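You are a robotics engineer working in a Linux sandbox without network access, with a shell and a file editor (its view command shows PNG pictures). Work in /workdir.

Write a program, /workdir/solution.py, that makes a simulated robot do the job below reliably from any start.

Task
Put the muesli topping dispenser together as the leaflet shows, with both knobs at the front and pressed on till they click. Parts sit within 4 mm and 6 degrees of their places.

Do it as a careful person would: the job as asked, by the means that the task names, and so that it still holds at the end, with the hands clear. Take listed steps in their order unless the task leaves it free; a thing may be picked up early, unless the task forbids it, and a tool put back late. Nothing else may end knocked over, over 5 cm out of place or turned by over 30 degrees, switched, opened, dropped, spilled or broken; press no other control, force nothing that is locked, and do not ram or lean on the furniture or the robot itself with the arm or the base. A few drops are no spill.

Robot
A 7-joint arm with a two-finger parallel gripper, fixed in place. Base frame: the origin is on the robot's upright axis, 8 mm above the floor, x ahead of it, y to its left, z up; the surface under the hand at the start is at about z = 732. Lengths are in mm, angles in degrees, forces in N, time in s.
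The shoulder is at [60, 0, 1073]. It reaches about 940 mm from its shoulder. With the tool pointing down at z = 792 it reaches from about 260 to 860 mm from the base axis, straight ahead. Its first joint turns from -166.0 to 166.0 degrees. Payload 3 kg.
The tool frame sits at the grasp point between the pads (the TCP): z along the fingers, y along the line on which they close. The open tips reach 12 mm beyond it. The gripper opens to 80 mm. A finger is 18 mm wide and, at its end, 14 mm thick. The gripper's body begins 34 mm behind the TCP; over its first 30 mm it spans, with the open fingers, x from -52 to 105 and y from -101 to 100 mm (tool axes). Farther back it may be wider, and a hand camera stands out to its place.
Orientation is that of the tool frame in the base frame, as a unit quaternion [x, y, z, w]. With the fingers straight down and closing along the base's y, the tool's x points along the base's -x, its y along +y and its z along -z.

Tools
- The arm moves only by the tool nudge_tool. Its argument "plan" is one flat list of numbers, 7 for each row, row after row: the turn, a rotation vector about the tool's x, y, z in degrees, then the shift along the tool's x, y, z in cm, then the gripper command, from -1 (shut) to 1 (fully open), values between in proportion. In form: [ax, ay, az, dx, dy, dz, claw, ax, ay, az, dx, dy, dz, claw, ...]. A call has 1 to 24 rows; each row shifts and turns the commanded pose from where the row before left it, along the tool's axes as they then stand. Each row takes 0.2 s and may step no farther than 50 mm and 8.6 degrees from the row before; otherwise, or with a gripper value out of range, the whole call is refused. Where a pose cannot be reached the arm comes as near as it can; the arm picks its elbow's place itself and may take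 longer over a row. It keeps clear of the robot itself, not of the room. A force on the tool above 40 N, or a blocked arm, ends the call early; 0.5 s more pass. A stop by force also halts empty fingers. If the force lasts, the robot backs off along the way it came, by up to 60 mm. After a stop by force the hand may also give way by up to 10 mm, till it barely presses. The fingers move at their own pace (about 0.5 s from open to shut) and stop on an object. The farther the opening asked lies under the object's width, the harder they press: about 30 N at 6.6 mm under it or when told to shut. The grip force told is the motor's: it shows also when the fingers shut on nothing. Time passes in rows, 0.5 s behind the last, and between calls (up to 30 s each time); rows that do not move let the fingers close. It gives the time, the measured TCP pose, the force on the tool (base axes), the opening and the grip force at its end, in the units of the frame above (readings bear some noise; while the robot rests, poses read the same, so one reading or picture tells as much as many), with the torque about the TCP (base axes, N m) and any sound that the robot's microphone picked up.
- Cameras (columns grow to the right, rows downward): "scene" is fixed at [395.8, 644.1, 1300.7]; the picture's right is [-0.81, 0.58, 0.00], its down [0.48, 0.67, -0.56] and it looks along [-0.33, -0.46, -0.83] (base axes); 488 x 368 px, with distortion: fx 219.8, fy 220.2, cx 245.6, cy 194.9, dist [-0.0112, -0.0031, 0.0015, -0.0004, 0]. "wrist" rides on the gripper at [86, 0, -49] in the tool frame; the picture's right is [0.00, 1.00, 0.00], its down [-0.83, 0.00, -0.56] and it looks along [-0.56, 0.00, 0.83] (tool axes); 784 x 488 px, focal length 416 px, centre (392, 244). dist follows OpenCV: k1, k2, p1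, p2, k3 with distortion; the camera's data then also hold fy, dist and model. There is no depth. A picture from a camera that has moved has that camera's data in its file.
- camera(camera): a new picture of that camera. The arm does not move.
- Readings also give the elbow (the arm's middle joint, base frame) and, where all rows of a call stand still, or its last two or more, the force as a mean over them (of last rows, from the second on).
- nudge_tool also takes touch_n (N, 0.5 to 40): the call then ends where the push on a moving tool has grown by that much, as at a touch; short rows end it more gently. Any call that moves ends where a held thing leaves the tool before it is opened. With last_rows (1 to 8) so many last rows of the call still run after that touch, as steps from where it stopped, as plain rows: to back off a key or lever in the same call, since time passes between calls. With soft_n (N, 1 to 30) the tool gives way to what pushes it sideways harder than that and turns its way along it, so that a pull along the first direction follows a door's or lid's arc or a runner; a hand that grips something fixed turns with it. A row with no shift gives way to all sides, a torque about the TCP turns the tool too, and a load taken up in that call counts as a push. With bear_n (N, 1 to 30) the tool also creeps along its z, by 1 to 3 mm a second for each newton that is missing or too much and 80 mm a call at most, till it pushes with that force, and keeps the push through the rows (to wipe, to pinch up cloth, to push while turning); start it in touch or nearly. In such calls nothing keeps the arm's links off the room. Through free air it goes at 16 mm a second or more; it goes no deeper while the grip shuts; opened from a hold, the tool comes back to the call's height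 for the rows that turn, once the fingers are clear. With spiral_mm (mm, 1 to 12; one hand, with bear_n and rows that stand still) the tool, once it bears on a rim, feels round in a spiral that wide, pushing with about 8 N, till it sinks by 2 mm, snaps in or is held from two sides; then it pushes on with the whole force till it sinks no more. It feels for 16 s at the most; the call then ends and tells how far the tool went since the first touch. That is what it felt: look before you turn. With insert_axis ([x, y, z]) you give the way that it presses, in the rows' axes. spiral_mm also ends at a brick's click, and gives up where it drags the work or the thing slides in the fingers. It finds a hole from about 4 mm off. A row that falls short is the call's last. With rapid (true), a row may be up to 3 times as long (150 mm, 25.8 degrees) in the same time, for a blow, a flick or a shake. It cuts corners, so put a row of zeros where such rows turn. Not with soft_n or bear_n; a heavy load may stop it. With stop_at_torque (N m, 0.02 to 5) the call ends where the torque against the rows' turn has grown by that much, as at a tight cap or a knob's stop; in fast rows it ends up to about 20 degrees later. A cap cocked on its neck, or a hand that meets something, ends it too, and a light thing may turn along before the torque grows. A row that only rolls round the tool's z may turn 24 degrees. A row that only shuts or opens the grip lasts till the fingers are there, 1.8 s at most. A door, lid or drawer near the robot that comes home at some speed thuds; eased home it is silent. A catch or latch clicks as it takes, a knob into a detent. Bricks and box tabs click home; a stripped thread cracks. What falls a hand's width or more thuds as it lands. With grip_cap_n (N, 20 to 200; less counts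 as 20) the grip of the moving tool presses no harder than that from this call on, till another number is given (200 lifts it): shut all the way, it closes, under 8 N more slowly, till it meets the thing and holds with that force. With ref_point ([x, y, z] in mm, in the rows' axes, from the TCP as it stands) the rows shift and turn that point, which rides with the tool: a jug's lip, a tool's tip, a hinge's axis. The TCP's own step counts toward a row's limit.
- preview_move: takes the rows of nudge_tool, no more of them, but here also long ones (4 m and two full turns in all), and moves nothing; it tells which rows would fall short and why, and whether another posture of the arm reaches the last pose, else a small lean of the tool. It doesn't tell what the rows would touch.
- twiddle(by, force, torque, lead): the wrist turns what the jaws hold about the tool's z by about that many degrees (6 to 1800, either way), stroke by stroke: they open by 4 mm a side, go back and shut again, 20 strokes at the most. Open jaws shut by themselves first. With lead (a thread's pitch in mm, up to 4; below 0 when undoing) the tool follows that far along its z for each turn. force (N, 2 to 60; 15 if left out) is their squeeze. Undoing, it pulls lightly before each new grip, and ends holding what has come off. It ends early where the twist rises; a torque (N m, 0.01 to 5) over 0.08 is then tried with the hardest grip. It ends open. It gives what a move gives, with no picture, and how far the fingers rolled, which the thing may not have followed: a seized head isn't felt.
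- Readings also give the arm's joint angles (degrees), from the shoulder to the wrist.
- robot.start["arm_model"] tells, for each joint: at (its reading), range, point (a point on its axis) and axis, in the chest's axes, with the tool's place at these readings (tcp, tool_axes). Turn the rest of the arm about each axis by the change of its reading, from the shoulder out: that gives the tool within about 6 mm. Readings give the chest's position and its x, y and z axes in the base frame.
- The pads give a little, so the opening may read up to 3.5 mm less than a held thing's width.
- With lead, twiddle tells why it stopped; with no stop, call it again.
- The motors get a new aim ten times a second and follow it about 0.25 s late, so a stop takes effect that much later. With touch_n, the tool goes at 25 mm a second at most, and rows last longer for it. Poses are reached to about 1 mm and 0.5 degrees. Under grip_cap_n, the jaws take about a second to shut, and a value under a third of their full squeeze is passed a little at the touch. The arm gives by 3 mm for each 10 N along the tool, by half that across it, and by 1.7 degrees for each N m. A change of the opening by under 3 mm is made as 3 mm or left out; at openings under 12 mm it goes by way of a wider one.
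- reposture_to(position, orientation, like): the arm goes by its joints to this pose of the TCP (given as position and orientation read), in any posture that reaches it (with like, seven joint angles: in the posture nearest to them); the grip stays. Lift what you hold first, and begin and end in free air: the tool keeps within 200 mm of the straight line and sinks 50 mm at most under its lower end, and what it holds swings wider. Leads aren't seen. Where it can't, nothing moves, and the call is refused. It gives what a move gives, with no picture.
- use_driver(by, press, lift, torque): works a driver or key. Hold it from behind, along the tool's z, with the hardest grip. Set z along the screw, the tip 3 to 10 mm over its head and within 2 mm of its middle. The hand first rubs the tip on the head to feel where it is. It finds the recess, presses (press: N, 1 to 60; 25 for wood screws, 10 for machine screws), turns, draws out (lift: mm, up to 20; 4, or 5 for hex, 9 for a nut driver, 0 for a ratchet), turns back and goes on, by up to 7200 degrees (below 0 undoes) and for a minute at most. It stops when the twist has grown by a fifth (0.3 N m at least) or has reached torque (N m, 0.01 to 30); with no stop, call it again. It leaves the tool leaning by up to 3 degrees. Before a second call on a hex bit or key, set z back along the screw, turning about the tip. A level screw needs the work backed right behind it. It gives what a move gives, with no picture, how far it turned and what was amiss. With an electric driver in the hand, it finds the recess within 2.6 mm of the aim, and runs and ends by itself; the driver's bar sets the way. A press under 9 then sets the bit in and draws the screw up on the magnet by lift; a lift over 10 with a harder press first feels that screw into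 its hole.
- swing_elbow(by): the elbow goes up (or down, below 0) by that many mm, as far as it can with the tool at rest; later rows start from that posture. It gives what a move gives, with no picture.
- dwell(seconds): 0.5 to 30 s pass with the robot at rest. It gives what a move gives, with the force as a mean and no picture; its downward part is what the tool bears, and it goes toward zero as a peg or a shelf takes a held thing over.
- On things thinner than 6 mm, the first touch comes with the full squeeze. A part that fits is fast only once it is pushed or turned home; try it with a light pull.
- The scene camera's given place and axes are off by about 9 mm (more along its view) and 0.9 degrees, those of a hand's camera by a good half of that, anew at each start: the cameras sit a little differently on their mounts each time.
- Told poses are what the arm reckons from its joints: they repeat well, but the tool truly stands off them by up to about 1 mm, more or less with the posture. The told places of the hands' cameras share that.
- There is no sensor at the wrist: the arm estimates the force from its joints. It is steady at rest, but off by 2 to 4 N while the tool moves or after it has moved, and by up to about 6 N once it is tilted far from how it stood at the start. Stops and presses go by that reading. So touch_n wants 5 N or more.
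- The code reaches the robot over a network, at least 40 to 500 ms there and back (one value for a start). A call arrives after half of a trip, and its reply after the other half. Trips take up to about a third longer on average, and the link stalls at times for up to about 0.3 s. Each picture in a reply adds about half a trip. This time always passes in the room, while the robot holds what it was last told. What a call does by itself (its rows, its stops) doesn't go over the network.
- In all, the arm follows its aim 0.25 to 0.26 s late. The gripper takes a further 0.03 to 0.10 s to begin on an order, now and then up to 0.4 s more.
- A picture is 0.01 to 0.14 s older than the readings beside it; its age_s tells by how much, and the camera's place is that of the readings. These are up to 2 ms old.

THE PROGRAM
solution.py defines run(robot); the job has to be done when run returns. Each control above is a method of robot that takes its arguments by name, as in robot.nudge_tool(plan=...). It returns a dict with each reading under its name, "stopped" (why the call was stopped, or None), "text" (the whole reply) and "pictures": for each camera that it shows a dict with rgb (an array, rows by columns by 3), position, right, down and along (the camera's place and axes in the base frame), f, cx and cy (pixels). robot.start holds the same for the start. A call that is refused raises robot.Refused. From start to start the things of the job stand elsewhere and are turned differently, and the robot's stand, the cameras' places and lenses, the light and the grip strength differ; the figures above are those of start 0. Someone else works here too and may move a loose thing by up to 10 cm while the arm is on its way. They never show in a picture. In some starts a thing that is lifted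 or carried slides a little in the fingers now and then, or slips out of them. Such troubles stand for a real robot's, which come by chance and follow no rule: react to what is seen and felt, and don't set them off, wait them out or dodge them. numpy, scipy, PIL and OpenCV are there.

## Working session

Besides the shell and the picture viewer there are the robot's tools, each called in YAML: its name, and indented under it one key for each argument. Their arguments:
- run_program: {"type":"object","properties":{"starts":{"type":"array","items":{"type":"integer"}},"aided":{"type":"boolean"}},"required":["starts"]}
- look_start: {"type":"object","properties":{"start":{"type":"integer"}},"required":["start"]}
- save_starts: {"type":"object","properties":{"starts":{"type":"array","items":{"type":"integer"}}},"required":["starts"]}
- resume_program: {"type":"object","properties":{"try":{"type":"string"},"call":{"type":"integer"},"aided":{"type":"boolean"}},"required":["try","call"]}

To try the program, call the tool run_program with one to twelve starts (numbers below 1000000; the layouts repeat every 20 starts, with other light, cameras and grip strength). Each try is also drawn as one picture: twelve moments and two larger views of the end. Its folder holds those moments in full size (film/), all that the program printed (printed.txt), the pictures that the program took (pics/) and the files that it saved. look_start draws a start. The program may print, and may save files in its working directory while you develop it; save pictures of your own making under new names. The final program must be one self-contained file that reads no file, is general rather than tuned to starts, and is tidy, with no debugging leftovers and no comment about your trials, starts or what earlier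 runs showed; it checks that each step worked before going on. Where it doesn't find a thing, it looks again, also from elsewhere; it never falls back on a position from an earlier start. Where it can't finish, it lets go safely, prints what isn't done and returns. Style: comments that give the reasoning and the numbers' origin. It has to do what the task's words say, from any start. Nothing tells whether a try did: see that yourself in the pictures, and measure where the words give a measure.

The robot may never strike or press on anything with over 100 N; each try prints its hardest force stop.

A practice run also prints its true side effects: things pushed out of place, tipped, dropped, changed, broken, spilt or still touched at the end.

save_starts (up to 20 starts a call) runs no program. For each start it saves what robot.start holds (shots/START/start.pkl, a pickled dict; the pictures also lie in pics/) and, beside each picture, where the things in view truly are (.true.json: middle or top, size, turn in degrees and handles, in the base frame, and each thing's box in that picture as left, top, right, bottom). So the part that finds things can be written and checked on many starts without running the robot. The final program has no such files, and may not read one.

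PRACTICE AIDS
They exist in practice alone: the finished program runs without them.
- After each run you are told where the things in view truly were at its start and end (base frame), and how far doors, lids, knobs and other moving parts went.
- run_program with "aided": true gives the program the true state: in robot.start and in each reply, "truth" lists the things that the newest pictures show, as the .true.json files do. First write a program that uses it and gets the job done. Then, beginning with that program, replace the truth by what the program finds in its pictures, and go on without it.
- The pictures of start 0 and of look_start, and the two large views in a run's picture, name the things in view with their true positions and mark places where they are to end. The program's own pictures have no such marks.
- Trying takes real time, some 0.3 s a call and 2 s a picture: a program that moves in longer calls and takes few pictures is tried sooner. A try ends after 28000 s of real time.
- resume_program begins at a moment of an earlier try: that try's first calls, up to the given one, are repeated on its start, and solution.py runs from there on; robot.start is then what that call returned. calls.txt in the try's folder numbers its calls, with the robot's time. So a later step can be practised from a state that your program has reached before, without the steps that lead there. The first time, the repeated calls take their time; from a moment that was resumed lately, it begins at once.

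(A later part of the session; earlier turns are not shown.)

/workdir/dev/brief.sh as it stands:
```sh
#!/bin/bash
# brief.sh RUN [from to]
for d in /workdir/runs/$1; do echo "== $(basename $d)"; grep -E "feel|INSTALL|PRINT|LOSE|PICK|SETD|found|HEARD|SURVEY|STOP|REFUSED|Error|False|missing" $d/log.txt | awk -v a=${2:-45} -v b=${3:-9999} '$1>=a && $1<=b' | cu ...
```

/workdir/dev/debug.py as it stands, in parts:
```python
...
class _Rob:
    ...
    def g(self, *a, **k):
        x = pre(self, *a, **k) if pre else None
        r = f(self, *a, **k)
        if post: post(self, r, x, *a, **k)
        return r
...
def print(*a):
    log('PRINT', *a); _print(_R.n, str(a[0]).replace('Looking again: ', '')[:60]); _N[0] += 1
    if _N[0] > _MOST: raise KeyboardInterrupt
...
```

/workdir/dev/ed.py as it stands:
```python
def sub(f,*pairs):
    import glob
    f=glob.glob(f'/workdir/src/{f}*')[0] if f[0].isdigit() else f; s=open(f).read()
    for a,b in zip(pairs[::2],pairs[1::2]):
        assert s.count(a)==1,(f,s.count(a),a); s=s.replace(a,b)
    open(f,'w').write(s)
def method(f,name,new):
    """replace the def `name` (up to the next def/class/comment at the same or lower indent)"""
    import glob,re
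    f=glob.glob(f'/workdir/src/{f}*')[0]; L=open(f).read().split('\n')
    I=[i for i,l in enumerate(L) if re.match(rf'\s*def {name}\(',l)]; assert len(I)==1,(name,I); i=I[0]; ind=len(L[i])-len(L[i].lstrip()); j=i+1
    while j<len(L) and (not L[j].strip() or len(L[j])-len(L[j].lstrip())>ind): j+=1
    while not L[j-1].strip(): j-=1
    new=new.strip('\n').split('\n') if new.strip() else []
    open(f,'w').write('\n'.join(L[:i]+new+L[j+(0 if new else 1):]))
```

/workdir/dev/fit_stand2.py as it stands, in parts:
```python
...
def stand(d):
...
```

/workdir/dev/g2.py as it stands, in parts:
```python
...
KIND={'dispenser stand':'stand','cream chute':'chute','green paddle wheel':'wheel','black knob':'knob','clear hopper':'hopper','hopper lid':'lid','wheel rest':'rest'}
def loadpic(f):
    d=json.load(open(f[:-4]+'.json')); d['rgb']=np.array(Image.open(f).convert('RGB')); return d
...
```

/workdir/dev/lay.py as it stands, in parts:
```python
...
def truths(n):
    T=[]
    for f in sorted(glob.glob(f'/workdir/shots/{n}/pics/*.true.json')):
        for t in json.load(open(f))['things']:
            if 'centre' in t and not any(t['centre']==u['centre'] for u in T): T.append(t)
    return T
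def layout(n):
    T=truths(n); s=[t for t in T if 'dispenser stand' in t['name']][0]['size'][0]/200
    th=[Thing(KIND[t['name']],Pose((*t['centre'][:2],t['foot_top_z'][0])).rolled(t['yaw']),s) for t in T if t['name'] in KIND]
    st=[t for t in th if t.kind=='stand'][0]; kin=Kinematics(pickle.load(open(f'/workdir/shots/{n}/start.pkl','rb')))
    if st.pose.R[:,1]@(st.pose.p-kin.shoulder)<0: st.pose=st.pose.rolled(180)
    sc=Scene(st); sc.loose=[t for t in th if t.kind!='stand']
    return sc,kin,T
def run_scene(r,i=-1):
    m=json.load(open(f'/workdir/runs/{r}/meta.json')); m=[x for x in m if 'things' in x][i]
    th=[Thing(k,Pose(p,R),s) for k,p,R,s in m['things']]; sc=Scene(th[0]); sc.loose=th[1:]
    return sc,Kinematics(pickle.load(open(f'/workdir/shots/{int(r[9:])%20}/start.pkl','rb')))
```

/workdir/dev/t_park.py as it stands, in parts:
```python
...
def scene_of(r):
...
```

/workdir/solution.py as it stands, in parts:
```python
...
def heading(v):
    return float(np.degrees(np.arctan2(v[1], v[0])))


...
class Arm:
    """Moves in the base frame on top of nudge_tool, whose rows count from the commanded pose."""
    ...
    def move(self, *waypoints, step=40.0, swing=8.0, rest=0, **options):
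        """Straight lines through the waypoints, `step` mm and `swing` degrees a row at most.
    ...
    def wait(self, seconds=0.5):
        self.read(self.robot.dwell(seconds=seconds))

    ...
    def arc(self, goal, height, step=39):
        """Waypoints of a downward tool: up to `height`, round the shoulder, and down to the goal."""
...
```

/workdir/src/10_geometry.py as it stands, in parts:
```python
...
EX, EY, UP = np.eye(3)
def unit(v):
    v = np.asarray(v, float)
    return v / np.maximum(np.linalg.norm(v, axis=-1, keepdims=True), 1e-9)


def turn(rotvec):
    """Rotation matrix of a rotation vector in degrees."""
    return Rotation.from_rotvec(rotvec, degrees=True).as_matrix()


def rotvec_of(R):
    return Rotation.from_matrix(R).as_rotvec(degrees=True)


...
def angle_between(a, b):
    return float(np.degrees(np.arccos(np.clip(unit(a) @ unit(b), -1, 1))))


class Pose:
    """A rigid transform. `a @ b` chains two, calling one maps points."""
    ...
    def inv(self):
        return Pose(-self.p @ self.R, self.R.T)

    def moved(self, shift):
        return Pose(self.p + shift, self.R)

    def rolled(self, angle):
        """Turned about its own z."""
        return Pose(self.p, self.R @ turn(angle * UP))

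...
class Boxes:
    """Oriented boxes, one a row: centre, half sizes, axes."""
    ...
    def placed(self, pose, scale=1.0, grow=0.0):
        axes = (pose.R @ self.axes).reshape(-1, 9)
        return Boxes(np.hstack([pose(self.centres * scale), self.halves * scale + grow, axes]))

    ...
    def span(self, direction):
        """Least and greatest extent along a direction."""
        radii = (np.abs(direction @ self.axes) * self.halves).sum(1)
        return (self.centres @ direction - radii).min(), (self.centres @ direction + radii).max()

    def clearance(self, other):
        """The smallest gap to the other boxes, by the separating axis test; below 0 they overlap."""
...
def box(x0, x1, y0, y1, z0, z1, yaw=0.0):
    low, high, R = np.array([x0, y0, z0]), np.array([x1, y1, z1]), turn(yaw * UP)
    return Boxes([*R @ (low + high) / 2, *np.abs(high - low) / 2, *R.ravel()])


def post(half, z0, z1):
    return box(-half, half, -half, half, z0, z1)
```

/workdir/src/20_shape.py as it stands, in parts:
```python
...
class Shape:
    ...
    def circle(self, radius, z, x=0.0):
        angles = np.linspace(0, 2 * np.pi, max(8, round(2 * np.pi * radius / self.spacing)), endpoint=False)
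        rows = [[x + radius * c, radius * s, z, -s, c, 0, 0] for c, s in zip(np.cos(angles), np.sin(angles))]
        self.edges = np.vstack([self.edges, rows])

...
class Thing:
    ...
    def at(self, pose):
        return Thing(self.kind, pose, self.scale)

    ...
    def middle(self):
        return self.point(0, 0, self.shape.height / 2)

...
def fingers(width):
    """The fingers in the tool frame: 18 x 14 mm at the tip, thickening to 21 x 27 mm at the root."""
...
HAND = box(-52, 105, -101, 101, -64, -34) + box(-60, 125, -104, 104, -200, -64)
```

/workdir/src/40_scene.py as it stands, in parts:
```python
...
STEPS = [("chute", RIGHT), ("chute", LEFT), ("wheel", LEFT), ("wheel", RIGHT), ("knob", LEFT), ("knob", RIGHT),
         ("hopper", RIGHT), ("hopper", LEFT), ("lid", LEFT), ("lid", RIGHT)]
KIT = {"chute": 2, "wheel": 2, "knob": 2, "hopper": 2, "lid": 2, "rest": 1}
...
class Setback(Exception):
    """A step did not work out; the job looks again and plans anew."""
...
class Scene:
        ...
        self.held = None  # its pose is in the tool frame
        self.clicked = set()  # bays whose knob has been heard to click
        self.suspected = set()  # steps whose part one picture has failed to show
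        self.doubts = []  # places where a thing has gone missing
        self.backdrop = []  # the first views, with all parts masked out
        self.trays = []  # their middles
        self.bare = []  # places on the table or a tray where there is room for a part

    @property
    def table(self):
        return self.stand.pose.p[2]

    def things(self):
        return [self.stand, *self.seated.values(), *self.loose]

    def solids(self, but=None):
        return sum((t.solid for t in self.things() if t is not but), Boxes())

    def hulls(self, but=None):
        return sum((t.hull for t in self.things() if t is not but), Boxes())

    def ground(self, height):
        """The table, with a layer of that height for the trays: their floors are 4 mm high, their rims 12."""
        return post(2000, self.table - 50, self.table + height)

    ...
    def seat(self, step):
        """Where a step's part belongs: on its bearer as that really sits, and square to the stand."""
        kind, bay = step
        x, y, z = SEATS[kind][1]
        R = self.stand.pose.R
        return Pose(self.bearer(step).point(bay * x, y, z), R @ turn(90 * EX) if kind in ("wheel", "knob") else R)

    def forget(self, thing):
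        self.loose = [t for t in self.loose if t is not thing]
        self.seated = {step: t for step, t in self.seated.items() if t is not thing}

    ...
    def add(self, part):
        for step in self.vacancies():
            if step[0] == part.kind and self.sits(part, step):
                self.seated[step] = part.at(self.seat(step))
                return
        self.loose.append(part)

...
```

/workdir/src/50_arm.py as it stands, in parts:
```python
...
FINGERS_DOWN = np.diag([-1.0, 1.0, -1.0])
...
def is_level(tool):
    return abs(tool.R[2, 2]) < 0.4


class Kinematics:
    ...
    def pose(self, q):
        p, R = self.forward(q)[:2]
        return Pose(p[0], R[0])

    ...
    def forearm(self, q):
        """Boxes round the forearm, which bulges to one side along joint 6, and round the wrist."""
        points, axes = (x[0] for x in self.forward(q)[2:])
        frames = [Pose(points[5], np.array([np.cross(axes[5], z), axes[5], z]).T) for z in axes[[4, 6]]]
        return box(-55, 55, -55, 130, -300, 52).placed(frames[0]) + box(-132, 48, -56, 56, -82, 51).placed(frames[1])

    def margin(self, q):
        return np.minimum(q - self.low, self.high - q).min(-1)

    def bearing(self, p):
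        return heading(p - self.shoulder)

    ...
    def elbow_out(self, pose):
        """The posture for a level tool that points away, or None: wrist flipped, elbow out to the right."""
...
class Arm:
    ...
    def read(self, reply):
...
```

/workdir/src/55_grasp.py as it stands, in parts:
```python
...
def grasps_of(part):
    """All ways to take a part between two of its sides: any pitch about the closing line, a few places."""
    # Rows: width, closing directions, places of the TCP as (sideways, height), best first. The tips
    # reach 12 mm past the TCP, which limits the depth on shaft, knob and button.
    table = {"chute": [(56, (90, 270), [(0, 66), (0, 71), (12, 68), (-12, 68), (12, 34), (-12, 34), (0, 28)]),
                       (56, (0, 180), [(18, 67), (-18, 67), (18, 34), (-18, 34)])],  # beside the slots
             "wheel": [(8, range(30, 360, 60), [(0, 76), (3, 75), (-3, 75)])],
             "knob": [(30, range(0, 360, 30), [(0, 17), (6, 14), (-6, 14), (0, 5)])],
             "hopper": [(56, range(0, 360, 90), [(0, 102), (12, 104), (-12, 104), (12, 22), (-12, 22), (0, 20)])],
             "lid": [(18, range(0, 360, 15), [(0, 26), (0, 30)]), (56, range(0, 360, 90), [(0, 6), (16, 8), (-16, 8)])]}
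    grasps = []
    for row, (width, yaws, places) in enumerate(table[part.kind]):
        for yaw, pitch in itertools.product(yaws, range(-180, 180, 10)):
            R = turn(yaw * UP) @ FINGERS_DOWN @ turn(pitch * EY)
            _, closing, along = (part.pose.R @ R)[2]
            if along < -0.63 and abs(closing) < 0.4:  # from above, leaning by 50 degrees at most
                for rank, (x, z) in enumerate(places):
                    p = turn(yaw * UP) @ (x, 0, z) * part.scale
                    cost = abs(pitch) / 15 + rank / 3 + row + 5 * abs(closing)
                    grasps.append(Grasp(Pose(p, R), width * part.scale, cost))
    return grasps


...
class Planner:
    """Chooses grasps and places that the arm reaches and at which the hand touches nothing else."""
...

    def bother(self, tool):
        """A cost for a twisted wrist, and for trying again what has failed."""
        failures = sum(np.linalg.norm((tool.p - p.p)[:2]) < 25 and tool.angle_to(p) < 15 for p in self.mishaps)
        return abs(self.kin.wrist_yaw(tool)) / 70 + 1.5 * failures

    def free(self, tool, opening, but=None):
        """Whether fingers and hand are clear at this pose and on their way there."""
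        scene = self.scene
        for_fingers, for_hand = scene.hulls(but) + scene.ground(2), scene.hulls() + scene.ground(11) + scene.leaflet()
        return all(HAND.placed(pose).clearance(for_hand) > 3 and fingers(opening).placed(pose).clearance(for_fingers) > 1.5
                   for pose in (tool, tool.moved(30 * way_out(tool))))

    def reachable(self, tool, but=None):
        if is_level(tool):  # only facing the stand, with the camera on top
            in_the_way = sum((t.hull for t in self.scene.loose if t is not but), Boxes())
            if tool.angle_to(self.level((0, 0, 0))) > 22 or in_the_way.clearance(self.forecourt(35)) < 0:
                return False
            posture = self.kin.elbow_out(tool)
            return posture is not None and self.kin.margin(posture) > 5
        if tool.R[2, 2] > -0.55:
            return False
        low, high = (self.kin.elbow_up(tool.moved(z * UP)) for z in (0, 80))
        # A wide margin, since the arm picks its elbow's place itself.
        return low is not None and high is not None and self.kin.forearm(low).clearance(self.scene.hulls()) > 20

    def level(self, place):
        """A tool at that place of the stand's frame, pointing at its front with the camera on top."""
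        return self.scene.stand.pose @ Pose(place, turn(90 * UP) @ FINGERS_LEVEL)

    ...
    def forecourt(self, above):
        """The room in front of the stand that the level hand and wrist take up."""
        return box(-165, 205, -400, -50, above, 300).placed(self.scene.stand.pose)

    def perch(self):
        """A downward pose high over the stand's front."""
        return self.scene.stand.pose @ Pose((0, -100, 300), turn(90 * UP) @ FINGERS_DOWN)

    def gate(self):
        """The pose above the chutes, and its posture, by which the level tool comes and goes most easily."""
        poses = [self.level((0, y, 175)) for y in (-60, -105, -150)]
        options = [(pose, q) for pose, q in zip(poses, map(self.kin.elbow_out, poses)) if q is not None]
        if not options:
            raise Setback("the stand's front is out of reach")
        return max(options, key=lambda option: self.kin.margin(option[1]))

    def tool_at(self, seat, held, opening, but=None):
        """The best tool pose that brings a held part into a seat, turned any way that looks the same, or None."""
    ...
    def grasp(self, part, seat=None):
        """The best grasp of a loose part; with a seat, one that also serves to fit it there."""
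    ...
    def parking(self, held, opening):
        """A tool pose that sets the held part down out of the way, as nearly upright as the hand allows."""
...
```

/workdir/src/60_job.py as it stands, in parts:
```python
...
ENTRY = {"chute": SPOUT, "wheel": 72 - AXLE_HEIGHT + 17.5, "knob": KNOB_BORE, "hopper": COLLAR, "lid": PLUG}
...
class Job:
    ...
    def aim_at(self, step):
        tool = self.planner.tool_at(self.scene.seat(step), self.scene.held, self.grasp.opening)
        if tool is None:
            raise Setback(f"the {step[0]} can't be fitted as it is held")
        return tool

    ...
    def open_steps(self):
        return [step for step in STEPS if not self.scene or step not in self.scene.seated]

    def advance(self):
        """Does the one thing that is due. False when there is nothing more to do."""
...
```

```bash
cd /workdir && dev/brief.sh 027_start33 125 360 | cut -c1-170; dev/brief.sh 027_start5 135 200; grep -h " level" runs/027*/log.txt | cut -c60-100 | tr '\n' ';'; awk '$1>=388 && $1<=391' runs/027_start1/log.txt | tail -14; awk '$1>=244 && $1<=246' runs/027_start3/log.txt | tail
```

```text
== 027_start33
 [-0.92] | 132 wheel 0.0 [-0.00] I145
146 STOP nudge_tool stopped in row 17: the held thing left the tool; the commanded pose is now the measured on thud
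146 PRINT Looking again: stopped in row 17: the held thing left the tool; the commanded pose is now the measur
147 PRINT Looking again: the wheel has slipped out.
148 SURVEY [  9.9 -93.9 261.8]
161     green False wheel@[-48.8  -3.3  94.8] t90 y-95 0.00 err [174.8  81.2  80.3]
161     green False wheel@[49.5 -2.4 95. ] t90 y-95 0.00 err [167.1 -16.8  80.5]
161   found loose wheel@[  47.8 -170.6   14.9] t91 y-100 0.68/398 err [-0.3 -0.6  0.3]
161   missing {} bare 535 | 161 wheel 0.7 [-0.40]
174 STOP nudge_tool stopped in row 4: the held thing left the tool; the commanded pose is now the measured one
174 PRINT Looking again: stopped in row 4: the held thing left the tool; the commanded pose is now the measure
175 PRINT Looking again: the wheel has slipped out.
176 SURVEY [326.1 -25.4  77.8]
189     green False wheel@[49.5 -2.4 95. ] t90 y-95 0.00 err [167.1 -16.8  80.5]
189   found loose wheel@[328.  -26.7  47.6] t0 y28 0.69/424 err [-0.2 -1.2  0. ]
189   missing {} bare 535 | 189 wheel 0.7 [-0.10]
200 STOP nudge_tool stopped in row 4: the held thing left the tool; the commanded pose is now the measured one
200 PRINT Looking again: stopped in row 4: the held thing left the tool; the commanded pose is now the measure
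201 PRINT Looking again: the wheel has slipped out.
202 SURVEY [327.  -26.8  76. ]
215   found loose wheel@[327.7 -27.1  47.9] t0 y28 0.68/426 err [-1.5 -0.9  0.4]
215   missing {} bare 535 | 215 wheel 0.7 [-0.38]
226 SETDOWN [0.87]
237 SURVEY [327.5 -26.2  48. ]
252   found loose wheel@[328.5 -25.2  48.6] t0 y0 0.66/412 err [-0.7 -0.8  1.1]
252   missing {} bare 535 | 252 wheel 0.7 [-0.51]
263 SETDOWN [0.66]
274 SURVEY [326.9 -25.8  48.1]
287     green False wheel@[49.5 -2.4 95. ] t90 y-95 0.00 err [167.1 -16.8  80.5]
287   found loose wheel@[326.8 -25.   47.9] t0 y0 0.66/408 err [-1.4 -1.2  0.3]
287   missing {} bare 535 | 287 wheel 0.7 [-0.61]
298 SETDOWN [0.89]
309 SURVEY [326.7 -25.9  48.2]
324     green False wheel@[49.5 -2.4 95. ] t90 y-95 0.00 err [167.1 -16.8  80.5]
324   found loose wheel@[326.5 -26.   48.9] t0 y0 0.69/406 err [-1.3 -0.8  1.3]
324   missing {} bare 535 | 324 wheel 0.7 [0.57] I335 [-0.35]
357 LOSE wheel@[  48.7 -170.3   15. ] t91 y-100 err [-0.3 -0.6  0.3]
357 PRINT Looking again: there is no way to take the wheel.
== 027_start5
 [0.09] I149
150 STOP nudge_tool stopped in row 1: the held thing left the tool; the commanded pose is now the measured one
150 PRINT Looking again: stopped in row 1: the held thing left the tool; the commanded pose is now the measure
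151 PRINT Looking again: the wheel has slipped out.
152 SURVEY [344.7 -20.1  84.9]
163     follow False lid@[344.9  80.3  17.7] t0 y51 0.16/85 moved 0.0 err [-7.9 -8.9 -0.3]
163 LOSE lid@[344.9  80.3  17.7] t0 y51 err [-7.9 -8.9 -0.3]
167   found loose wheel@[346.5  39.4  21.1] t92 y146 0.68/383 err [0.3 0.3 0.1]
167   found loose lid@[344.2  92.2  19.3] t0 y52 0.77/252 err [-0.6  0.4  1.2]
167   missing {} bare 461 | 167 lid 0.0 [0.11]
178 SETDOWN
181     follow False wheel@[346.5  39.4  21.1] t92 y146 0.19/108 moved 0.0 err [  3.3   4.3 -15.9] touch [4.94]
192 SURVEY [-332.8  -86.1   19.4]
gin 11 alpha 32 clr -3;gin 15 alpha 43 clr 16;gin 11 alpha 31 clr -0;gin 14 alpha 44 clr 21;gin 18 alpha 31 clr -3;gin 19 alpha 42 clr 23;gin 14 alpha 29 clr 9;gin 17 alpha 44 clr 27;gin 14 alpha 42 clr 9;gin 24 alpha 46 clr 12;gin 14 alpha 40 clr 10;gin 25 alpha 49 clr 13;gin 12 alpha 22 clr 16;gin 22 alpha 40 clr 9;gin 23 alpha 40 clr 9;gin 29 alpha 47 clr 19;391     follow True stand@[391.4 389.5 776.4] t0 y-47 0.87/336 moved 0.7 err [-0.6 -0.5 -0.6]
391     follow True chute@[54.2  6.  96.4] t0 y-47 0.67/125 moved 0.9 err [-0.4 -0.1 -0. ]
391     follow True chute@[-54.4   6.2  96.6] t0 y-47 0.64/120 moved 0.9 err [-0.1  0.6  0.1]
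391     follow True knob@[-53.6 -40.6 104.4] t90 y-47 0.69/218 moved 1.0 err [ 0.1  0.2 -0.1]
391     follow True knob@[ 53.4 -41.  104. ] t90 y-47 0.71/218 moved 1.1 err [ 0.7  0.4 -0.5]
391     follow True hopper@[ 54.1   6.6 184.3] t0 y-47 0.80/211 moved 0.5 err [-0.   0.3 -0.1]
391     follow True hopper@[-54.8   6.7 184.8] t0 y-47 0.75/192 moved 0.7 err [0.1 0.2 0.4]
391     follow True lid@[-54.    8.  252.1] t0 y-47 0.74/160 moved 1.5 err [0.5 0.5 0.7]
391     follow False lid@[ 54.1   6.6 251.4] t0 y-47 0.26/160 moved 0.0 err [ 73.  -79.7  -0. ]
391 LOSE lid@[ 54.1   6.6 251.4] t0 y-47 err [ 73.  -79.7  -0. ]
391 PRINT Looking again: something is not where it was.
246     held knob [-0.6 -0.2 -0.3] [-0.   0.5 -0. ] 0.72/48 w 26.30 err [ 0.  -0.2  0.3]
246     follow True chute@[48.2  5.9 85.7] t0 y-51 0.87/137 moved 1.3 err [0.6 0.4 0.1]
246     follow True chute@[-49.2   7.8  85.7] t0 y-50 0.81/121 moved 3.2 err [-0.5  0.2  0.2]
246     green True wheel@[48.5 -1.5 93.1] t90 y-50 0.83 err [0.1 0.3 0.6]
246     follow True knob@[-49.2 -33.9  93.1] t90 y-50 0.63/78 moved 3.5 err [-0.4  0.5  0.6]
246 PRINT Looking again: something is not where it was.
```

```bash
cd /workdir && cat dev/drop.py | head -50; python3 -c "import mujoco" ; python3 -c "import pybullet"; grep -h "left the tool" runs/0*/log.txt | grep STOP | cut -c1-50; grep -l "left the tool" runs/0*/log.txt
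```

```text
def _run(robot):
    job = Job(robot); job.find_stand(); sc, arm, P = job.scene, job.arm, job.planner; S = sc.stand.pose
    rng = np.random.default_rng(int(abs(robot.start['position'][0]) * 10))
    spots = {'lid': [(-60, -150), (330, 70)], 'knob': [(230, -130), (330, -130)], 'chute': [(-330, -100), (-240, -100)], 'hopper': [(-320, 40)], 'wheel': [(50, -150)]}
    for kind in ('hopper', 'chute', 'lid', 'wheel', 'knob'):
        for x, y in spots[kind]:
            try:
                for t in [t for t in sc.loose if t.kind == kind]:
                    g = P.grasp(t)
                    if g: break
                else: continue
                sc.doubts = []; job.pick(t, g)
                p = S((x, y, 140)); R = turn((arm.kin.bearing(p) - 90) * UP) @ FINGERS_DOWN
                job.travel(Pose(p + 60 * UP, R))
                arm.move(Pose(p + 60 * UP, R @ turn(rng.uniform(75, 85) * EY)), step=30); arm.move(arm.aim.moved(-rng.uniform(40, 80) * UP), rest=2)
                sc.held = None; arm.grip(80); arm.move(arm.aim.moved(100 * UP), Pose(p + 120 * UP, R))
            except Setback as e: log(e); sc.held = None; arm.grip(80); arm.move(arm.aim.moved(100 * UP))
    sc.loose = []; log('VIEWS')
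    for c in ((-290, -30, 30), (0, -130, 30), (290, -30, 30)):
        c = S(c); F = Pose(c).rolled(arm.kin.bearing(c))
        for e in ((-180, -110, 320), (-180, 110, 320), (-100, 0, 320), (-60, -160, 230), (-60, 160, 230), (-130, 0, 230)):
            job.look_from(F(e), c)
384 STOP nudge_tool stopped in row 4: the held thi
324 STOP nudge_tool stopped in row 5: the held thi
306 STOP nudge_tool stopped in row 4: the held thi
163 STOP nudge_tool stopped in row 12: the held th
341 STOP nudge_tool stopped in row 6: the held thi
146 STOP nudge_tool stopped in row 17: the held th
174 STOP nudge_tool stopped in row 4: the held thi
200 STOP nudge_tool stopped in row 4: the held thi
150 STOP nudge_tool stopped in row 1: the held thi
runs/021_start3/log.txt
runs/021_start33/log.txt
runs/021_start5/log.txt
runs/023_start33/log.txt
runs/027_start1/log.txt
runs/027_start33/log.txt
runs/027_start5/log.txtTraceback (most recent call last):
  File "<string>", line 1, in <module>
    import pybullet
ModuleNotFoundError: No module named 'pybullet'
```

```bash
cd /workdir && python3 -c "import mujoco; print(mujoco.__version__)"; for r in 021_start3 021_start33 021_start5 027_start1; do grep -B30 "STOP.*left the tool" runs/$r/log.txt | grep -E "PICK|INSTALL|STOP" | tail -3 | cut -c1-70; done; dev/brief.sh 027_start5 192 260
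```

```text
3.10.0
359 INSTALL ('lid', -1)
373 PICK lid@[362.3  69.   18.4] t0 y37 cost 0.0 [ 0.   0.  24.3] tilt
384 STOP nudge_tool stopped in row 4: the held thing left the tool; th
269 PICK lid@[227.9  71.8  18.4] t0 y85 cost 0.0 [ 0.   0.  24.7] tilt
309 PICK lid@[325.2  70.7  19.3] t0 y86 cost 0.0 [ 0.   0.  24.7] tilt
324 STOP nudge_tool stopped in row 5: the held thing left the tool; th
294 PICK hopper@[-362.9   62.9   58.9] t0 y31 cost 0.0 [ 0.   0.  99.4
305 INSTALL ('hopper', -1)
306 STOP nudge_tool stopped in row 4: the held thing left the tool; th
329 PICK lid@[215.3  73.5  20.1] t0 y45 cost 1.3 [ 0.   0.  27.3] tilt
340 INSTALL ('lid', -1)
341 STOP nudge_tool stopped in row 6: the held thing left the tool; th
== 027_start5

192 SURVEY [-332.8  -86.1   19.4]
205   found loose lid@[-333.5  -85.1   18.1] t1 y18 0.79/255 err [0.1 0.3 0. ]
205   missing {} bare 461 | 205 wheel 6.9 [-0.15] I217 [0.31] | 232 knob 0.0
241     follow False knob@[ 243.9 -124.3   13.6] t0 y15 0.12/108 moved 0.0 err [-33.9  59.   -0.5]
241 LOSE knob@[ 243.9 -124.3   13.6] t0 y15 err [-33.9  59.   -0.5]
241     follow False knob@[ 243.9 -124.3   13.6] t0 y15 0.12/108 moved 0.0 err [-33.9  59.   -0.5]
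241 LOSE knob@[ 243.9 -124.3   13.6] t0 y15 err [-33.9  59.   -0.5]
241 PRINT Looking again: something has been moved.
242 SURVEY [ 243.9 -124.3   13.6]
257   found loose knob@[ 308.6 -145.7   13.7] t1 y-8 0.83/326 err [ 0.7  0.3 -0.4]
257   missing {} bare 461 | 257 knob 0.0
```

```bash
cd /workdir && cat > /tmp/tl.py <<'EOF'
exec(open('/workdir/dev/lay.py').read())
np.set_printoptions(precision=0)
for n in range(20):
    T=truths(n); from collections import Counter
    c=Counter(KIND.get(t['name'],t['name']) for t in T); miss={k:v-c[k] for k,v in {**KIT,'stand':1,'chute tray':1,'wheel tray':1}.items() if c[k]!=v}
    try: sc,kin,T=layout(n); print(n,sc.stand.pose.inv()(kin.shoulder),round(kin.bearing(sc.stand.pose.p)),miss)
    except Exception: print(n,miss)
print([t for t in truths(0) if 'tray' in t['name']][0])
sc,kin=run_scene(f"023_start33")
for sx,sy in ((0,-440),(47,-456),(-60,-470),(60,-508),(-80,-520),(100,-560),(0,-560),(-80,-628),(91,-653),(0,-700)):
  for b in (0,):
    sc.stand.pose=Pose(kin.shoulder).rolled(-90+b)@Pose((-sx,-sy,-338)); P=Planner(kin,sc); out=''
    for pl in ((0,-60,175),(150,-60,230),(230,-20,230),(230,-60,230),(230,-100,230),(280,-60,230),(230,-60,270)):
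        q=kin.elbow_out(P.level(pl)); out+=' %2.0f'%kin.margin(q) if q is not None else '  -'
    print('%4d %4d'%(sx,sy),out,kin.elbow_out(P.level((230,-60,230))))
EOF
python3 /tmp/tl.py
```

```text
0 [  60. -567.  341.] 60 {'rest': 1, 'chute tray': 1, 'wheel tray': 1}
1 [  58. -508.  337.] 50 {'rest': 1, 'wheel tray': 1}
2 {'rest': 1, 'stand': 1, 'chute tray': 1, 'wheel tray': 1}
3 [ -39. -591.  333.] 36 {'rest': 1, 'wheel tray': 1}
4 {'stand': 1, 'chute tray': 1}
5 [ -74. -540.  337.] 41 {'chute tray': 1}
6 {'rest': 1, 'stand': 1, 'wheel tray': 1}
7 {'rest': 1, 'stand': 1, 'wheel tray': 1}
8 [  93. -652.  327.] 43 {'chute tray': 1, 'wheel tray': 1}
9 {'rest': 1, 'stand': 1, 'wheel tray': 1}
10 {'rest': 1, 'stand': 1, 'chute tray': 1, 'wheel tray': 1}
11 {'rest': 1, 'stand': 1, 'chute tray': 1, 'wheel tray': 1}
12 [  -9. -534.  340.] 39 {'rest': 1, 'chute tray': 1, 'wheel tray': 1}
13 {'rest': 1, 'stand': 1, 'chute tray': 1, 'wheel tray': 1}
14 {'rest': 1, 'stand': 1, 'chute tray': 1, 'wheel tray': 1}
15 {'rest': 1, 'stand': 1, 'wheel tray': 1}
16 {'rest': 1, 'stand': 1, 'chute tray': 1, 'wheel tray': 1}
17 [ -19. -524.  329.] 35 {'rest': 1, 'wheel tray': 1}
18 {'rest': 1, 'stand': 1, 'wheel tray': 1}
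19 {'rest': 1, 'stand': 1, 'wheel tray': 1}Traceback (most recent call last):
  File "/tmp/tl.py", line 8, in <module>
    print([t for t in truths(0) if 'tray' in t['name']][0])
          ~~~~~~~~~~~~~~~~~~~~~~~~~~~~~~~~~~~~~~~~~~~~~^^^
IndexError: list index out of range
```

```bash
cd /workdir && sed -i '3,8d' /tmp/tl.py && echo "print([t for t in truths(1) if 'tray' in t['name']][0])" >> /tmp/tl.py && python3 /tmp/tl.py
```

```text
   0 -440   6 14 25 19  9 21 18 [-145.   75.   84.  154.  120.   18.  -27.]
  47 -456   5 11 23 18 13 22 18 [-141.   79.   81.  156.  135.   20.  -47.]
 -60 -470  12 22 34 27 20 32 24 [-137.   59.   82.  147.  112.   30.   -8.]
  60 -508  12 15 23 23 18 27 20 [-129.   74.   81.  151.  141.   28.  -47.]
 -80 -520  19 29 41 37 30 41 35 [-126.   62.   80.  137.  115.   27.  -10.]
 100 -560  11  8 14 17 19 24 13 [-112.   52.   80.  150.  147.   47.  -34.]
   0 -560  15 20 28 31 29 39 29 [-116.   53.   78.  141.  133.   38.  -21.]
 -80 -628  15 26 37 39 41 46 37 [-101.   51.   68.  123.  125.   37.   -6.]
  91 -653   7  4 11 13 14 19  9 [-95.  57.  74. 134. 151.  43. -36.]
   0 -700   8 12 22 23 25 32 21 [-91.  62.  71. 117. 141.  32. -28.]
{'name': 'chute tray', 'centre': [183.0, 578.0, 741.0], 'size': [283.0, 316.0, 12.0], 'yaw': -41.0, 'tilt': 0, 'foot_top_z': [736.0, 747.0], 'box': [117, 200, 298, 388]}
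```

```bash
cd /workdir && python3 - <<'EOF'
exec(open('dev/ed.py').read())
method('55','perch','''
    def perch(self):
        """A downward pose over the right tray, high enough for the hand to turn any way. Postures change here."""
        place = self.scene.stand.pose((250, -55, 220))
        near = sum((t.hull for t in self.scene.loose if np.linalg.norm((t.middle - place)[:2]) < 250), self.scene.ground(0))
        return Pose((*place[:2], max(place[2], near.span(UP)[1] + 130)), self.scene.stand.pose.rolled(90).R @ FINGERS_DOWN)
''')
method('55','gate','''
    def gate(self):
        """The level pose at the perch, and its posture."""
        pose = Pose(self.perch().p, self.level((0, 0, 0)).R)
        posture = self.kin.elbow_out(pose)
        if posture is None:
            raise Setback("the stand's front is out of reach")
        return pose, posture
''')
sub('55','"wheel": [(8, range(30, 360, 60), [(0, 76), (3, 75), (-3, 75)])]','"wheel": [(8, range(0, 360, 15), [(0, 76), (4, 73), (-4, 73)])]',
'''    def bother(self''','''    @property
    def slack(self):
        """A part never sits in the hand quite as planned, so the margins are narrower once it is held."""
        return 2.0 if self.scene.held else 0.0

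    def bother(self''',
'''        return all(HAND.placed(pose).clearance(for_hand) > 3 and fingers(opening).placed(pose).clearance(for_fingers) > 1.5
''','''        return all(HAND.placed(pose).clearance(for_hand) > 3 - self.slack
                   and fingers(opening).placed(pose).clearance(for_fingers) > 1.5 - self.slack
''','in_the_way.clearance(self.forecourt(35)) < 0','in_the_way.clearance(self.forecourt(40)) < -self.slack',
'self.kin.margin(posture) > 5','self.kin.margin(posture) > 5 - self.slack',
'''        return low is not None and high is not None and self.kin.forearm(low).clearance(self.scene.hulls()) > 20
''','''        return (low is not None and high is not None
                and self.kin.forearm(low).clearance(self.scene.hulls()) > 20 - 2 * self.slack)
''')
EOF
cat > dev/mc.py <<'EOF'
"""Offline: drop parts in my own box models and see whether the planner can recover."""
import sys; A=sys.argv[1:]; sys.argv=['x']
exec(open('/workdir/dev/t_park.py').read()); exec(compile(open('/workdir/src/60_job.py').read(),'/workdir/src/60_job.py','exec'))
import mujoco
from collections import Counter
np.set_printoptions(precision=0)
def geoms(B,extra=''):
    return ''.join('<geom type="box" pos="%f %f %f" size="%f %f %f" quat="%f %f %f %f" %s/>'%(*c/1e3,*h/1e3,*np.roll(Rotation.from_matrix(a).as_quat(),1),extra) for c,h,a in zip(B.centres,B.halves,B.axes))
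def cyl(r,z0,z1,s): return '<geom type="cylinder" size="%f" fromto="0 0 %f 0 0 %f"/>'%(r*s/1e3,z0*s/1e3,z1*s/1e3)
def body(t):
    s=t.scale; G=lambda B:geoms(B.placed(Pose(),s))
    if t.kind=='wheel': return cyl(4,0,80,s)+G(sum((box(-17.2,17.2,-1.35,1.35,10,54,y) for y in (0,60,120)),Boxes()))
    if t.kind=='knob': return G(sum((box(-15,15,-4.02,4.02,0,22,y) for y in range(0,180,30)),Boxes()))
    if t.kind=='lid': return cyl(9.1,11,29,s)+G(post(28,8,11)+post(23,0,8))
    if t.kind=='hopper': return G(sum((box(25,28,-27,27,9,114,y)+box(20,23,-23,23,0,9,y) for y in range(0,360,90)),Boxes()))
    if t.kind=='rest': return G(box(-85,85,-26,26,0,6)+box(-85,85,5,26,0,16)+box(-85,85,-26,-5,0,16)+box(-47,47,-26,26,0,16)+box(57,85,-26,26,0,16)+box(-85,-57,-26,26,0,16))
    return G(t.shape.solid)
def pq(P): return 'pos="%f %f %f" quat="%f %f %f %f"'%(*P.p/1e3,*np.roll(Rotation.from_matrix(P.R).as_quat(),1))
def drop(sc,part,v=(0,0,0),w=(0,0,0)):
    I=sc.stand.pose.inv(); B=box(-900,900,-215,500,-30,0)+box(-200,200,0,5,0,270).placed(Pose(195*EY,turn(-19*EX)))
    for c in sc.trays:
        T=box(-135,135,-165,165,0,4)+box(-135,-130,-165,165,0,12)+box(130,135,-165,165,0,12)+box(-135,135,-165,-160,0,12)+box(-135,135,160,165,0,12)
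        B+=T.placed(Pose(I(c)*(1,1,0)))
    x='<mujoco><option timestep="0.001"/><default><geom solref="0.005 1" friction="0.6 0.005 0.0001"/></default><worldbody>'+geoms(B)+''.join('<body %s>%s</body>'%(pq(I@t.pose),body(t)) for t in sc.things())
    m=mujoco.MjModel.from_xml_string(x+'<body %s><freejoint/>%s</body></worldbody></mujoco>'%(pq(I@part.pose),body(part))); d=mujoco.MjData(m); d.qvel[:]=[*I.R@np.array(v)/1e3,*w]
    mujoco.mj_step(m,d,2500)
    return part.at(sc.stand.pose@Pose(d.qpos[:3]*1e3,Rotation.from_quat(np.roll(d.qpos[3:],-1)).as_matrix()))
class FakeArm: pass
class Fake(Job):
    def __init__(s,sc,kin):
        s.scene=sc; s.planner=Planner(kin,sc); s.arm=FakeArm(); s.arm.kin=kin; s.story=[]; s.refusals=0; s.stand_lost=False; s.downs=0; s.rng=np.random.default_rng(1)
    def loc(s,t): return '%s%s t%.0f'%(t.kind,s.scene.stand.pose.inv()(t.middle),angle_between(t.pose.R[:,2],UP))
    def pick(s,part,g):
        s.tool=part.pose@g.pose; s.scene.forget(part); s.scene.held=part.at(Pose(s.rng.normal(0,.4,3),turn(s.rng.normal(0,.4,3)))@g.pose.inv()); s.grasp=g
    def set_down(s):
        T=s.planner.parking(s.scene.held,s.grasp.opening)
        if T is None: raise Setback('no room')
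        p=drop(s.scene,s.scene.held.at((T@s.scene.held.pose).moved(4.5*UP))); s.scene.held=None; s.scene.add(p); s.story.append('park '+s.loc(p)); s.downs+=1
        if s.downs>10: raise Setback('endless')
    def install(s,step):
        s.scene.seated[step]=s.scene.held.at(s.scene.seat(step)); s.scene.held=None
    def inspect(s): pass
    def hunt(s,k): return False
RS=['018_start4','021_start10','021_start8','021_start33','027_start1','027_start0','027_start3','027_start5','022_start2','022_start34']
def trial(i,kinds=None):
    rng=np.random.default_rng(i); sc,kin=scene_of(RS[i%len(RS)]); J=Fake(sc,kin); steps=[s for s in STEPS if not kinds or s[0] in kinds]; step=steps[rng.integers(len(steps))]
    while not(J.open_steps()[0]==step and sc.held and sc.held.kind==step[0]): J.advance()
    T0=J.tool; T1=J.aim_at(step); level=is_level(T1); u=rng.random(); top=max(T0.p[2]+80,T1.p[2]+ENTRY[step[0]]+43 if not level else 0)
    if u<.5: where='lift'; T=T0.moved(rng.uniform(20,top-T0.p[2])*UP); v=60*UP
    else:
        end=J.planner.perch() if level else Pose((*T1.p[:2],top),T1.R); a=Pose((*T0.p[:2],top),T0.R); f=rng.random(); where='carry'
        if level and u>.7: where='level'; a=J.planner.gate()[0]; end=T1.moved((ENTRY[step[0]]+14)*(UP if step[0]=='wheel' else -T1.R[:,2]))
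        T=Pose(a.p+f*(end.p-a.p),a.R@turn(f*rotvec_of(a.R.T@end.R))); v=125*unit(end.p-a.p)
    part=drop(sc,sc.held.at(T@sc.held.pose),v,rng.normal(0,2.5,3)); sc.held=None; J.story=[]; J.downs=0; first=J.loc(part)
    if part.middle[2]<sc.table-5: return step[0],where,'floor',first,J
    sc.add(part)
    try:
        while J.advance(): pass
        return step[0],where,'ok' if not J.open_steps() else 'stuck',first,J
    except Setback as e: return step[0],where,str(e)[:15],first,J
if A and A[0].isdigit():
    C=Counter(); D=Counter()
    for i in range(int(A[0]),int(A[1])):
        t0=time.time(); k,where,res,first,J=trial(i,A[2:]); C[k,res]+=1; D[J.downs]+=1
        if res!='ok' or J.downs>3: print(i,RS[i%len(RS)][9:],where,first,'=>',res,J.downs,'; '.join(J.story[:3]).replace('  ',' '),'%.0fs'%(time.time()-t0),flush=True)
    print(sorted(C.items()),sorted(D.items()))
EOF
export OMP_NUM_THREADS=1; python3 dev/t_park.py 027_start1 027_start0 027_start3 027_start5 022_start2 022_start34 | grep bare; (timeout 500 python3 dev/mc.py 0 50 > /tmp/mc1 2>&1 & timeout 500 python3 dev/mc.py 50 100 > /tmp/mc2 2>&1; wait); cat /tmp/mc1 /tmp/mc2
```

```text
11 bare 405 c1.0 c1.3 w0.0 w0.0 k0.0 k0.0 h0.0 h0.0 l1.3 l0.0 0s gate 25.0
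11 bare 195 c0.0 c1.3 w0.0 w0.0 k0.0 k0.0 h0.0 h0.0 l0.7 l0.0 0s gate 25.0
11 bare 275 c2.0 c1.7 w0.0 w0.0 k0.0 k0.0 h0.0 h0.0 l0.7 l0.0 0s gate 38.0
11 bare 461 c0.7 c0.0 w0.0 w0.0 k0.0 k0.0 h0.0 h0.0 l1.3 l0.0 0s gate 41.0
11 bare 489 c0.0 c1.0 w0.0 w0.0 k0.0 k0.0 h0.0 h0.0 l0.0 l0.0 0s gate 23.0
11 bare 567 c0.0 c1.3 w0.0 w0.0 k0.0 k0.0 h0.0 h0.0 l1.3 l0.0 1s gate 20.0
4 1 carry hopper[-126.  -75.   41.] t98 => there is no way 0  1s
7 5 carry lid[108.   8.  19.] t129 => there is no way 0  1s
13 33 carry lid[ -0.  -7. 101.] t84 => there is no way 0  2s
22 8 lift hopper[-315.   48.   33.] t90 => there is no way 0  2s
28 2 carry hopper[ 17. 153.  28.] t90 => there is no way 0  0s
34 1 carry chute[-101.  -85.   39.] t90 => there is no way 0  0s
40 4 carry knob[233. -70.  19.] t90 => there is no way 0  1s
[(('chute', 'ok'), 11), (('chute', 'there is no way'), 1), (('hopper', 'ok'), 7), (('hopper', 'there is no way'), 3), (('knob', 'ok'), 9), (('knob', 'there is no way'), 1), (('lid', 'ok'), 12), (('lid', 'there is no way'), 2), (('wheel', 'ok'), 4)] [(0, 39), (1, 9), (2, 2)]
61 10 level knob[ 38. -54.  26.] t90 => endless 11 park knob[-337. -123.  15.] t0; park knob[-337. -123.  15.] t0; park knob[-337. -123.  15.] t0 24s
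63 33 level knob[171. -47.  18.] t90 => there is no way 0  2s
68 2 level knob[ 15. -53.  26.] t90 => endless 11 park knob[-345. -116.  15.] t0; park hopper[ 335. -147.  60.] t0; park knob[-346. -116.  15.] t0 27s
70 4 carry hopper[-142.  121.   36.] t92 => there is no way 0  1s
71 10 carry lid[150.  64.  14.] t0 => there is no way 0  3s
74 1 carry chute[-145.  -59.   38.] t89 => ok 4 park hopper[-354. -141.  64.] t0; park chute[-266.  24.  33.] t90; park hopper[-470. -52.  61.] t2 3s
76 3 level knob[122. -35.  10.] t0 => there is no way 0  1s
78 2 carry hopper[-148.  103.   37.] t90 => there is no way 0  0s
84 1 carry hopper[  -580.   -918. -14407.] t90 => floor 0  0s
87 5 carry hopper[-120.   13.   64.] t34 => there is no way 0  0s
88 2 level knob[ 96. -88.  11.] t180 => there is no way 0  1s
90 4 carry hopper[-84. 126.  31.] t93 => there is no way 0  1s
94 1 carry chute[-11. -90.  38.] t104 => ok 4 park chute[-326. -139.  33.] t90; park chute[-345. -140.  33.] t90; park chute[-332. -139.  33.] t90 4s
96 3 carry lid[ 89. 107.  14.] t0 => there is no way 0  2s
[(('chute', 'ok'), 10), (('hopper', 'floor'), 1), (('hopper', 'ok'), 9), (('hopper', 'there is no way'), 4), (('knob', 'endless'), 2), (('knob', 'ok'), 5), (('knob', 'there is no way'), 3), (('lid', 'ok'), 10), (('lid', 'there is no way'), 2), (('wheel', 'ok'), 4)] [(0, 31), (1, 11), (2, 3), (3, 1), (4, 2), (11, 2)]
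```

```bash
cd /workdir && cat > dev/exp2.py <<'EOF'

import json
def run(robot):
    arm=Arm(robot); kin=arm.kin; c=robot.start['pictures']['scene']; eye=np.array(c['position']); out=[]
    d=unit(np.array(c['along'])*(1,1,0)); look=unit(d*np.cos(.55)-UP*np.sin(.55))
    for yaw in (0,90,180,-90):
        R0=turn(heading(-d)*UP)@FINGERS_DOWN; R0=R0@turn(-31.5*EY) if abs((R0@turn(-31.5*EY))[:,2]@look)<.1 else R0@turn(31.5*EY)
        R=R0@turn(yaw*UP); g=Pose(eye+270*look-R@(0,0,-70),R)
        st=arm.move(*arm.arc(g,0),rest=3); arm.wait(); robot.camera(camera='scene'); out.append([arm.pose.p.tolist(),arm.pose.R.tolist()]); print(st); arm.aim=arm.pose
    json.dump(out,open('meta.json','w'))
EOF
cat src/[1-5]*.py dev/exp2.py > solution.py
```

```text
(no output)
```

run_program:
  starts: [0]
  aided: true

```text
start 0: the program ran to its end; ended at 27 s after 13 calls; force stops 0; side effects: none; picture: runs/028_start0/film.png
truly, at the start (base frame, mm): cream chute middle [41.0, 653.0, 771.0], turned -144.0 degrees; green paddle wheel middle [545.0, 323.0, 781.0], turned -34.0 degrees; clear hopper middle [78.0, 760.0, 791.0], turned -39.0 degrees; hopper lid middle [594.0, 401.0, 751.0], turned -34.0 degrees; cream chute middle [118.0, 593.0, 771.0], turned -165.0 degrees; green paddle wheel middle [628.0, 268.0, 781.0], turned -34.0 degrees; clear hopper middle [137.0, 696.0, 791.0], turned 63.0 degrees; hopper lid middle [681.0, 343.0, 751.0], turned -34.0 degrees; black knob middle [492.0, 248.0, 747.0], turned 146.0 degrees; black knob middle [579.0, 190.0, 747.0], turned 146.0 degrees; dispenser stand middle [345.0, 494.0, 770.0], turned -36.0 degrees
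truly, at the end (base frame, mm): cream chute middle [41.0, 653.0, 771.0], turned -144.0 degrees; green paddle wheel middle [545.0, 323.0, 781.0], turned -34.0 degrees; clear hopper middle [78.0, 760.0, 791.0], turned -39.0 degrees; hopper lid middle [594.0, 401.0, 751.0], turned -34.0 degrees; cream chute middle [118.0, 593.0, 771.0], turned -165.0 degrees; green paddle wheel middle [628.0, 268.0, 781.0], turned -34.0 degrees; clear hopper middle [137.0, 696.0, 791.0], turned 63.0 degrees; hopper lid middle [681.0, 343.0, 751.0], turned -34.0 degrees; black knob middle [492.0, 248.0, 747.0], turned 146.0 degrees; black knob middle [579.0, 190.0, 747.0], turned 146.0 degrees; dispenser stand middle [345.0, 494.0, 770.0], turned -36.0 degrees
None
None
None
None
```

```bash
cd /workdir && cat > /tmp/th.py <<'EOF'
exec(open('/workdir/dev/lay.py').read())
r='runs/028_start0'; M=json.load(open(r+'/meta.json')); fs=sorted(glob.glob(r+'/pics/*_scene.png'))[-4:]; ims=[]
for f,(p,R) in zip(fs,M):
    c=loadpic(f); T=Pose(p,R); C=Pose(c['position'],np.array([c['right'],c['down'],c['along']]).T); e=T.inv()(C.p); print(e)
    ax=1 if abs(e[0])>abs(e[1]) else 0; k=2.4
    a,z=np.meshgrid(np.arange(-150,150,1/k),np.arange(-170,30,1/k)); P=np.zeros((*a.shape,3)); P[...,ax]=a; P[...,2]=z
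    q=C.inv()(T(P)); uv=(q[...,:2]/q[...,2:]*c['f']+(c['cx']-.5,c['cy']-.5)).astype(np.float32)
    im=cv2.remap((255*(c['rgb']/255.)**.6).astype(np.uint8),uv,None,cv2.INTER_CUBIC)
    for A in range(-140,150,20):
        for Z in range(-160,30,20): cv2.circle(im,(int((A+150)*k),int((Z+170)*k)),2 if A%100==0 or Z%100==0 else 1,(0,255,255) if A==0 or Z==0 else (0,255,0),-1)
    ims.append(im)
Image.fromarray(np.vstack([np.hstack(ims[:2]),np.hstack(ims[2:])])).save('/tmp/a.png')
EOF
python3 /tmp/th.py
```

```text
[-269.76    0.51  -71.04]
[ -1.03 270.07 -69.81]
[269.74  -0.19 -69.77]
[   0.34 -270.08  -69.79]
```

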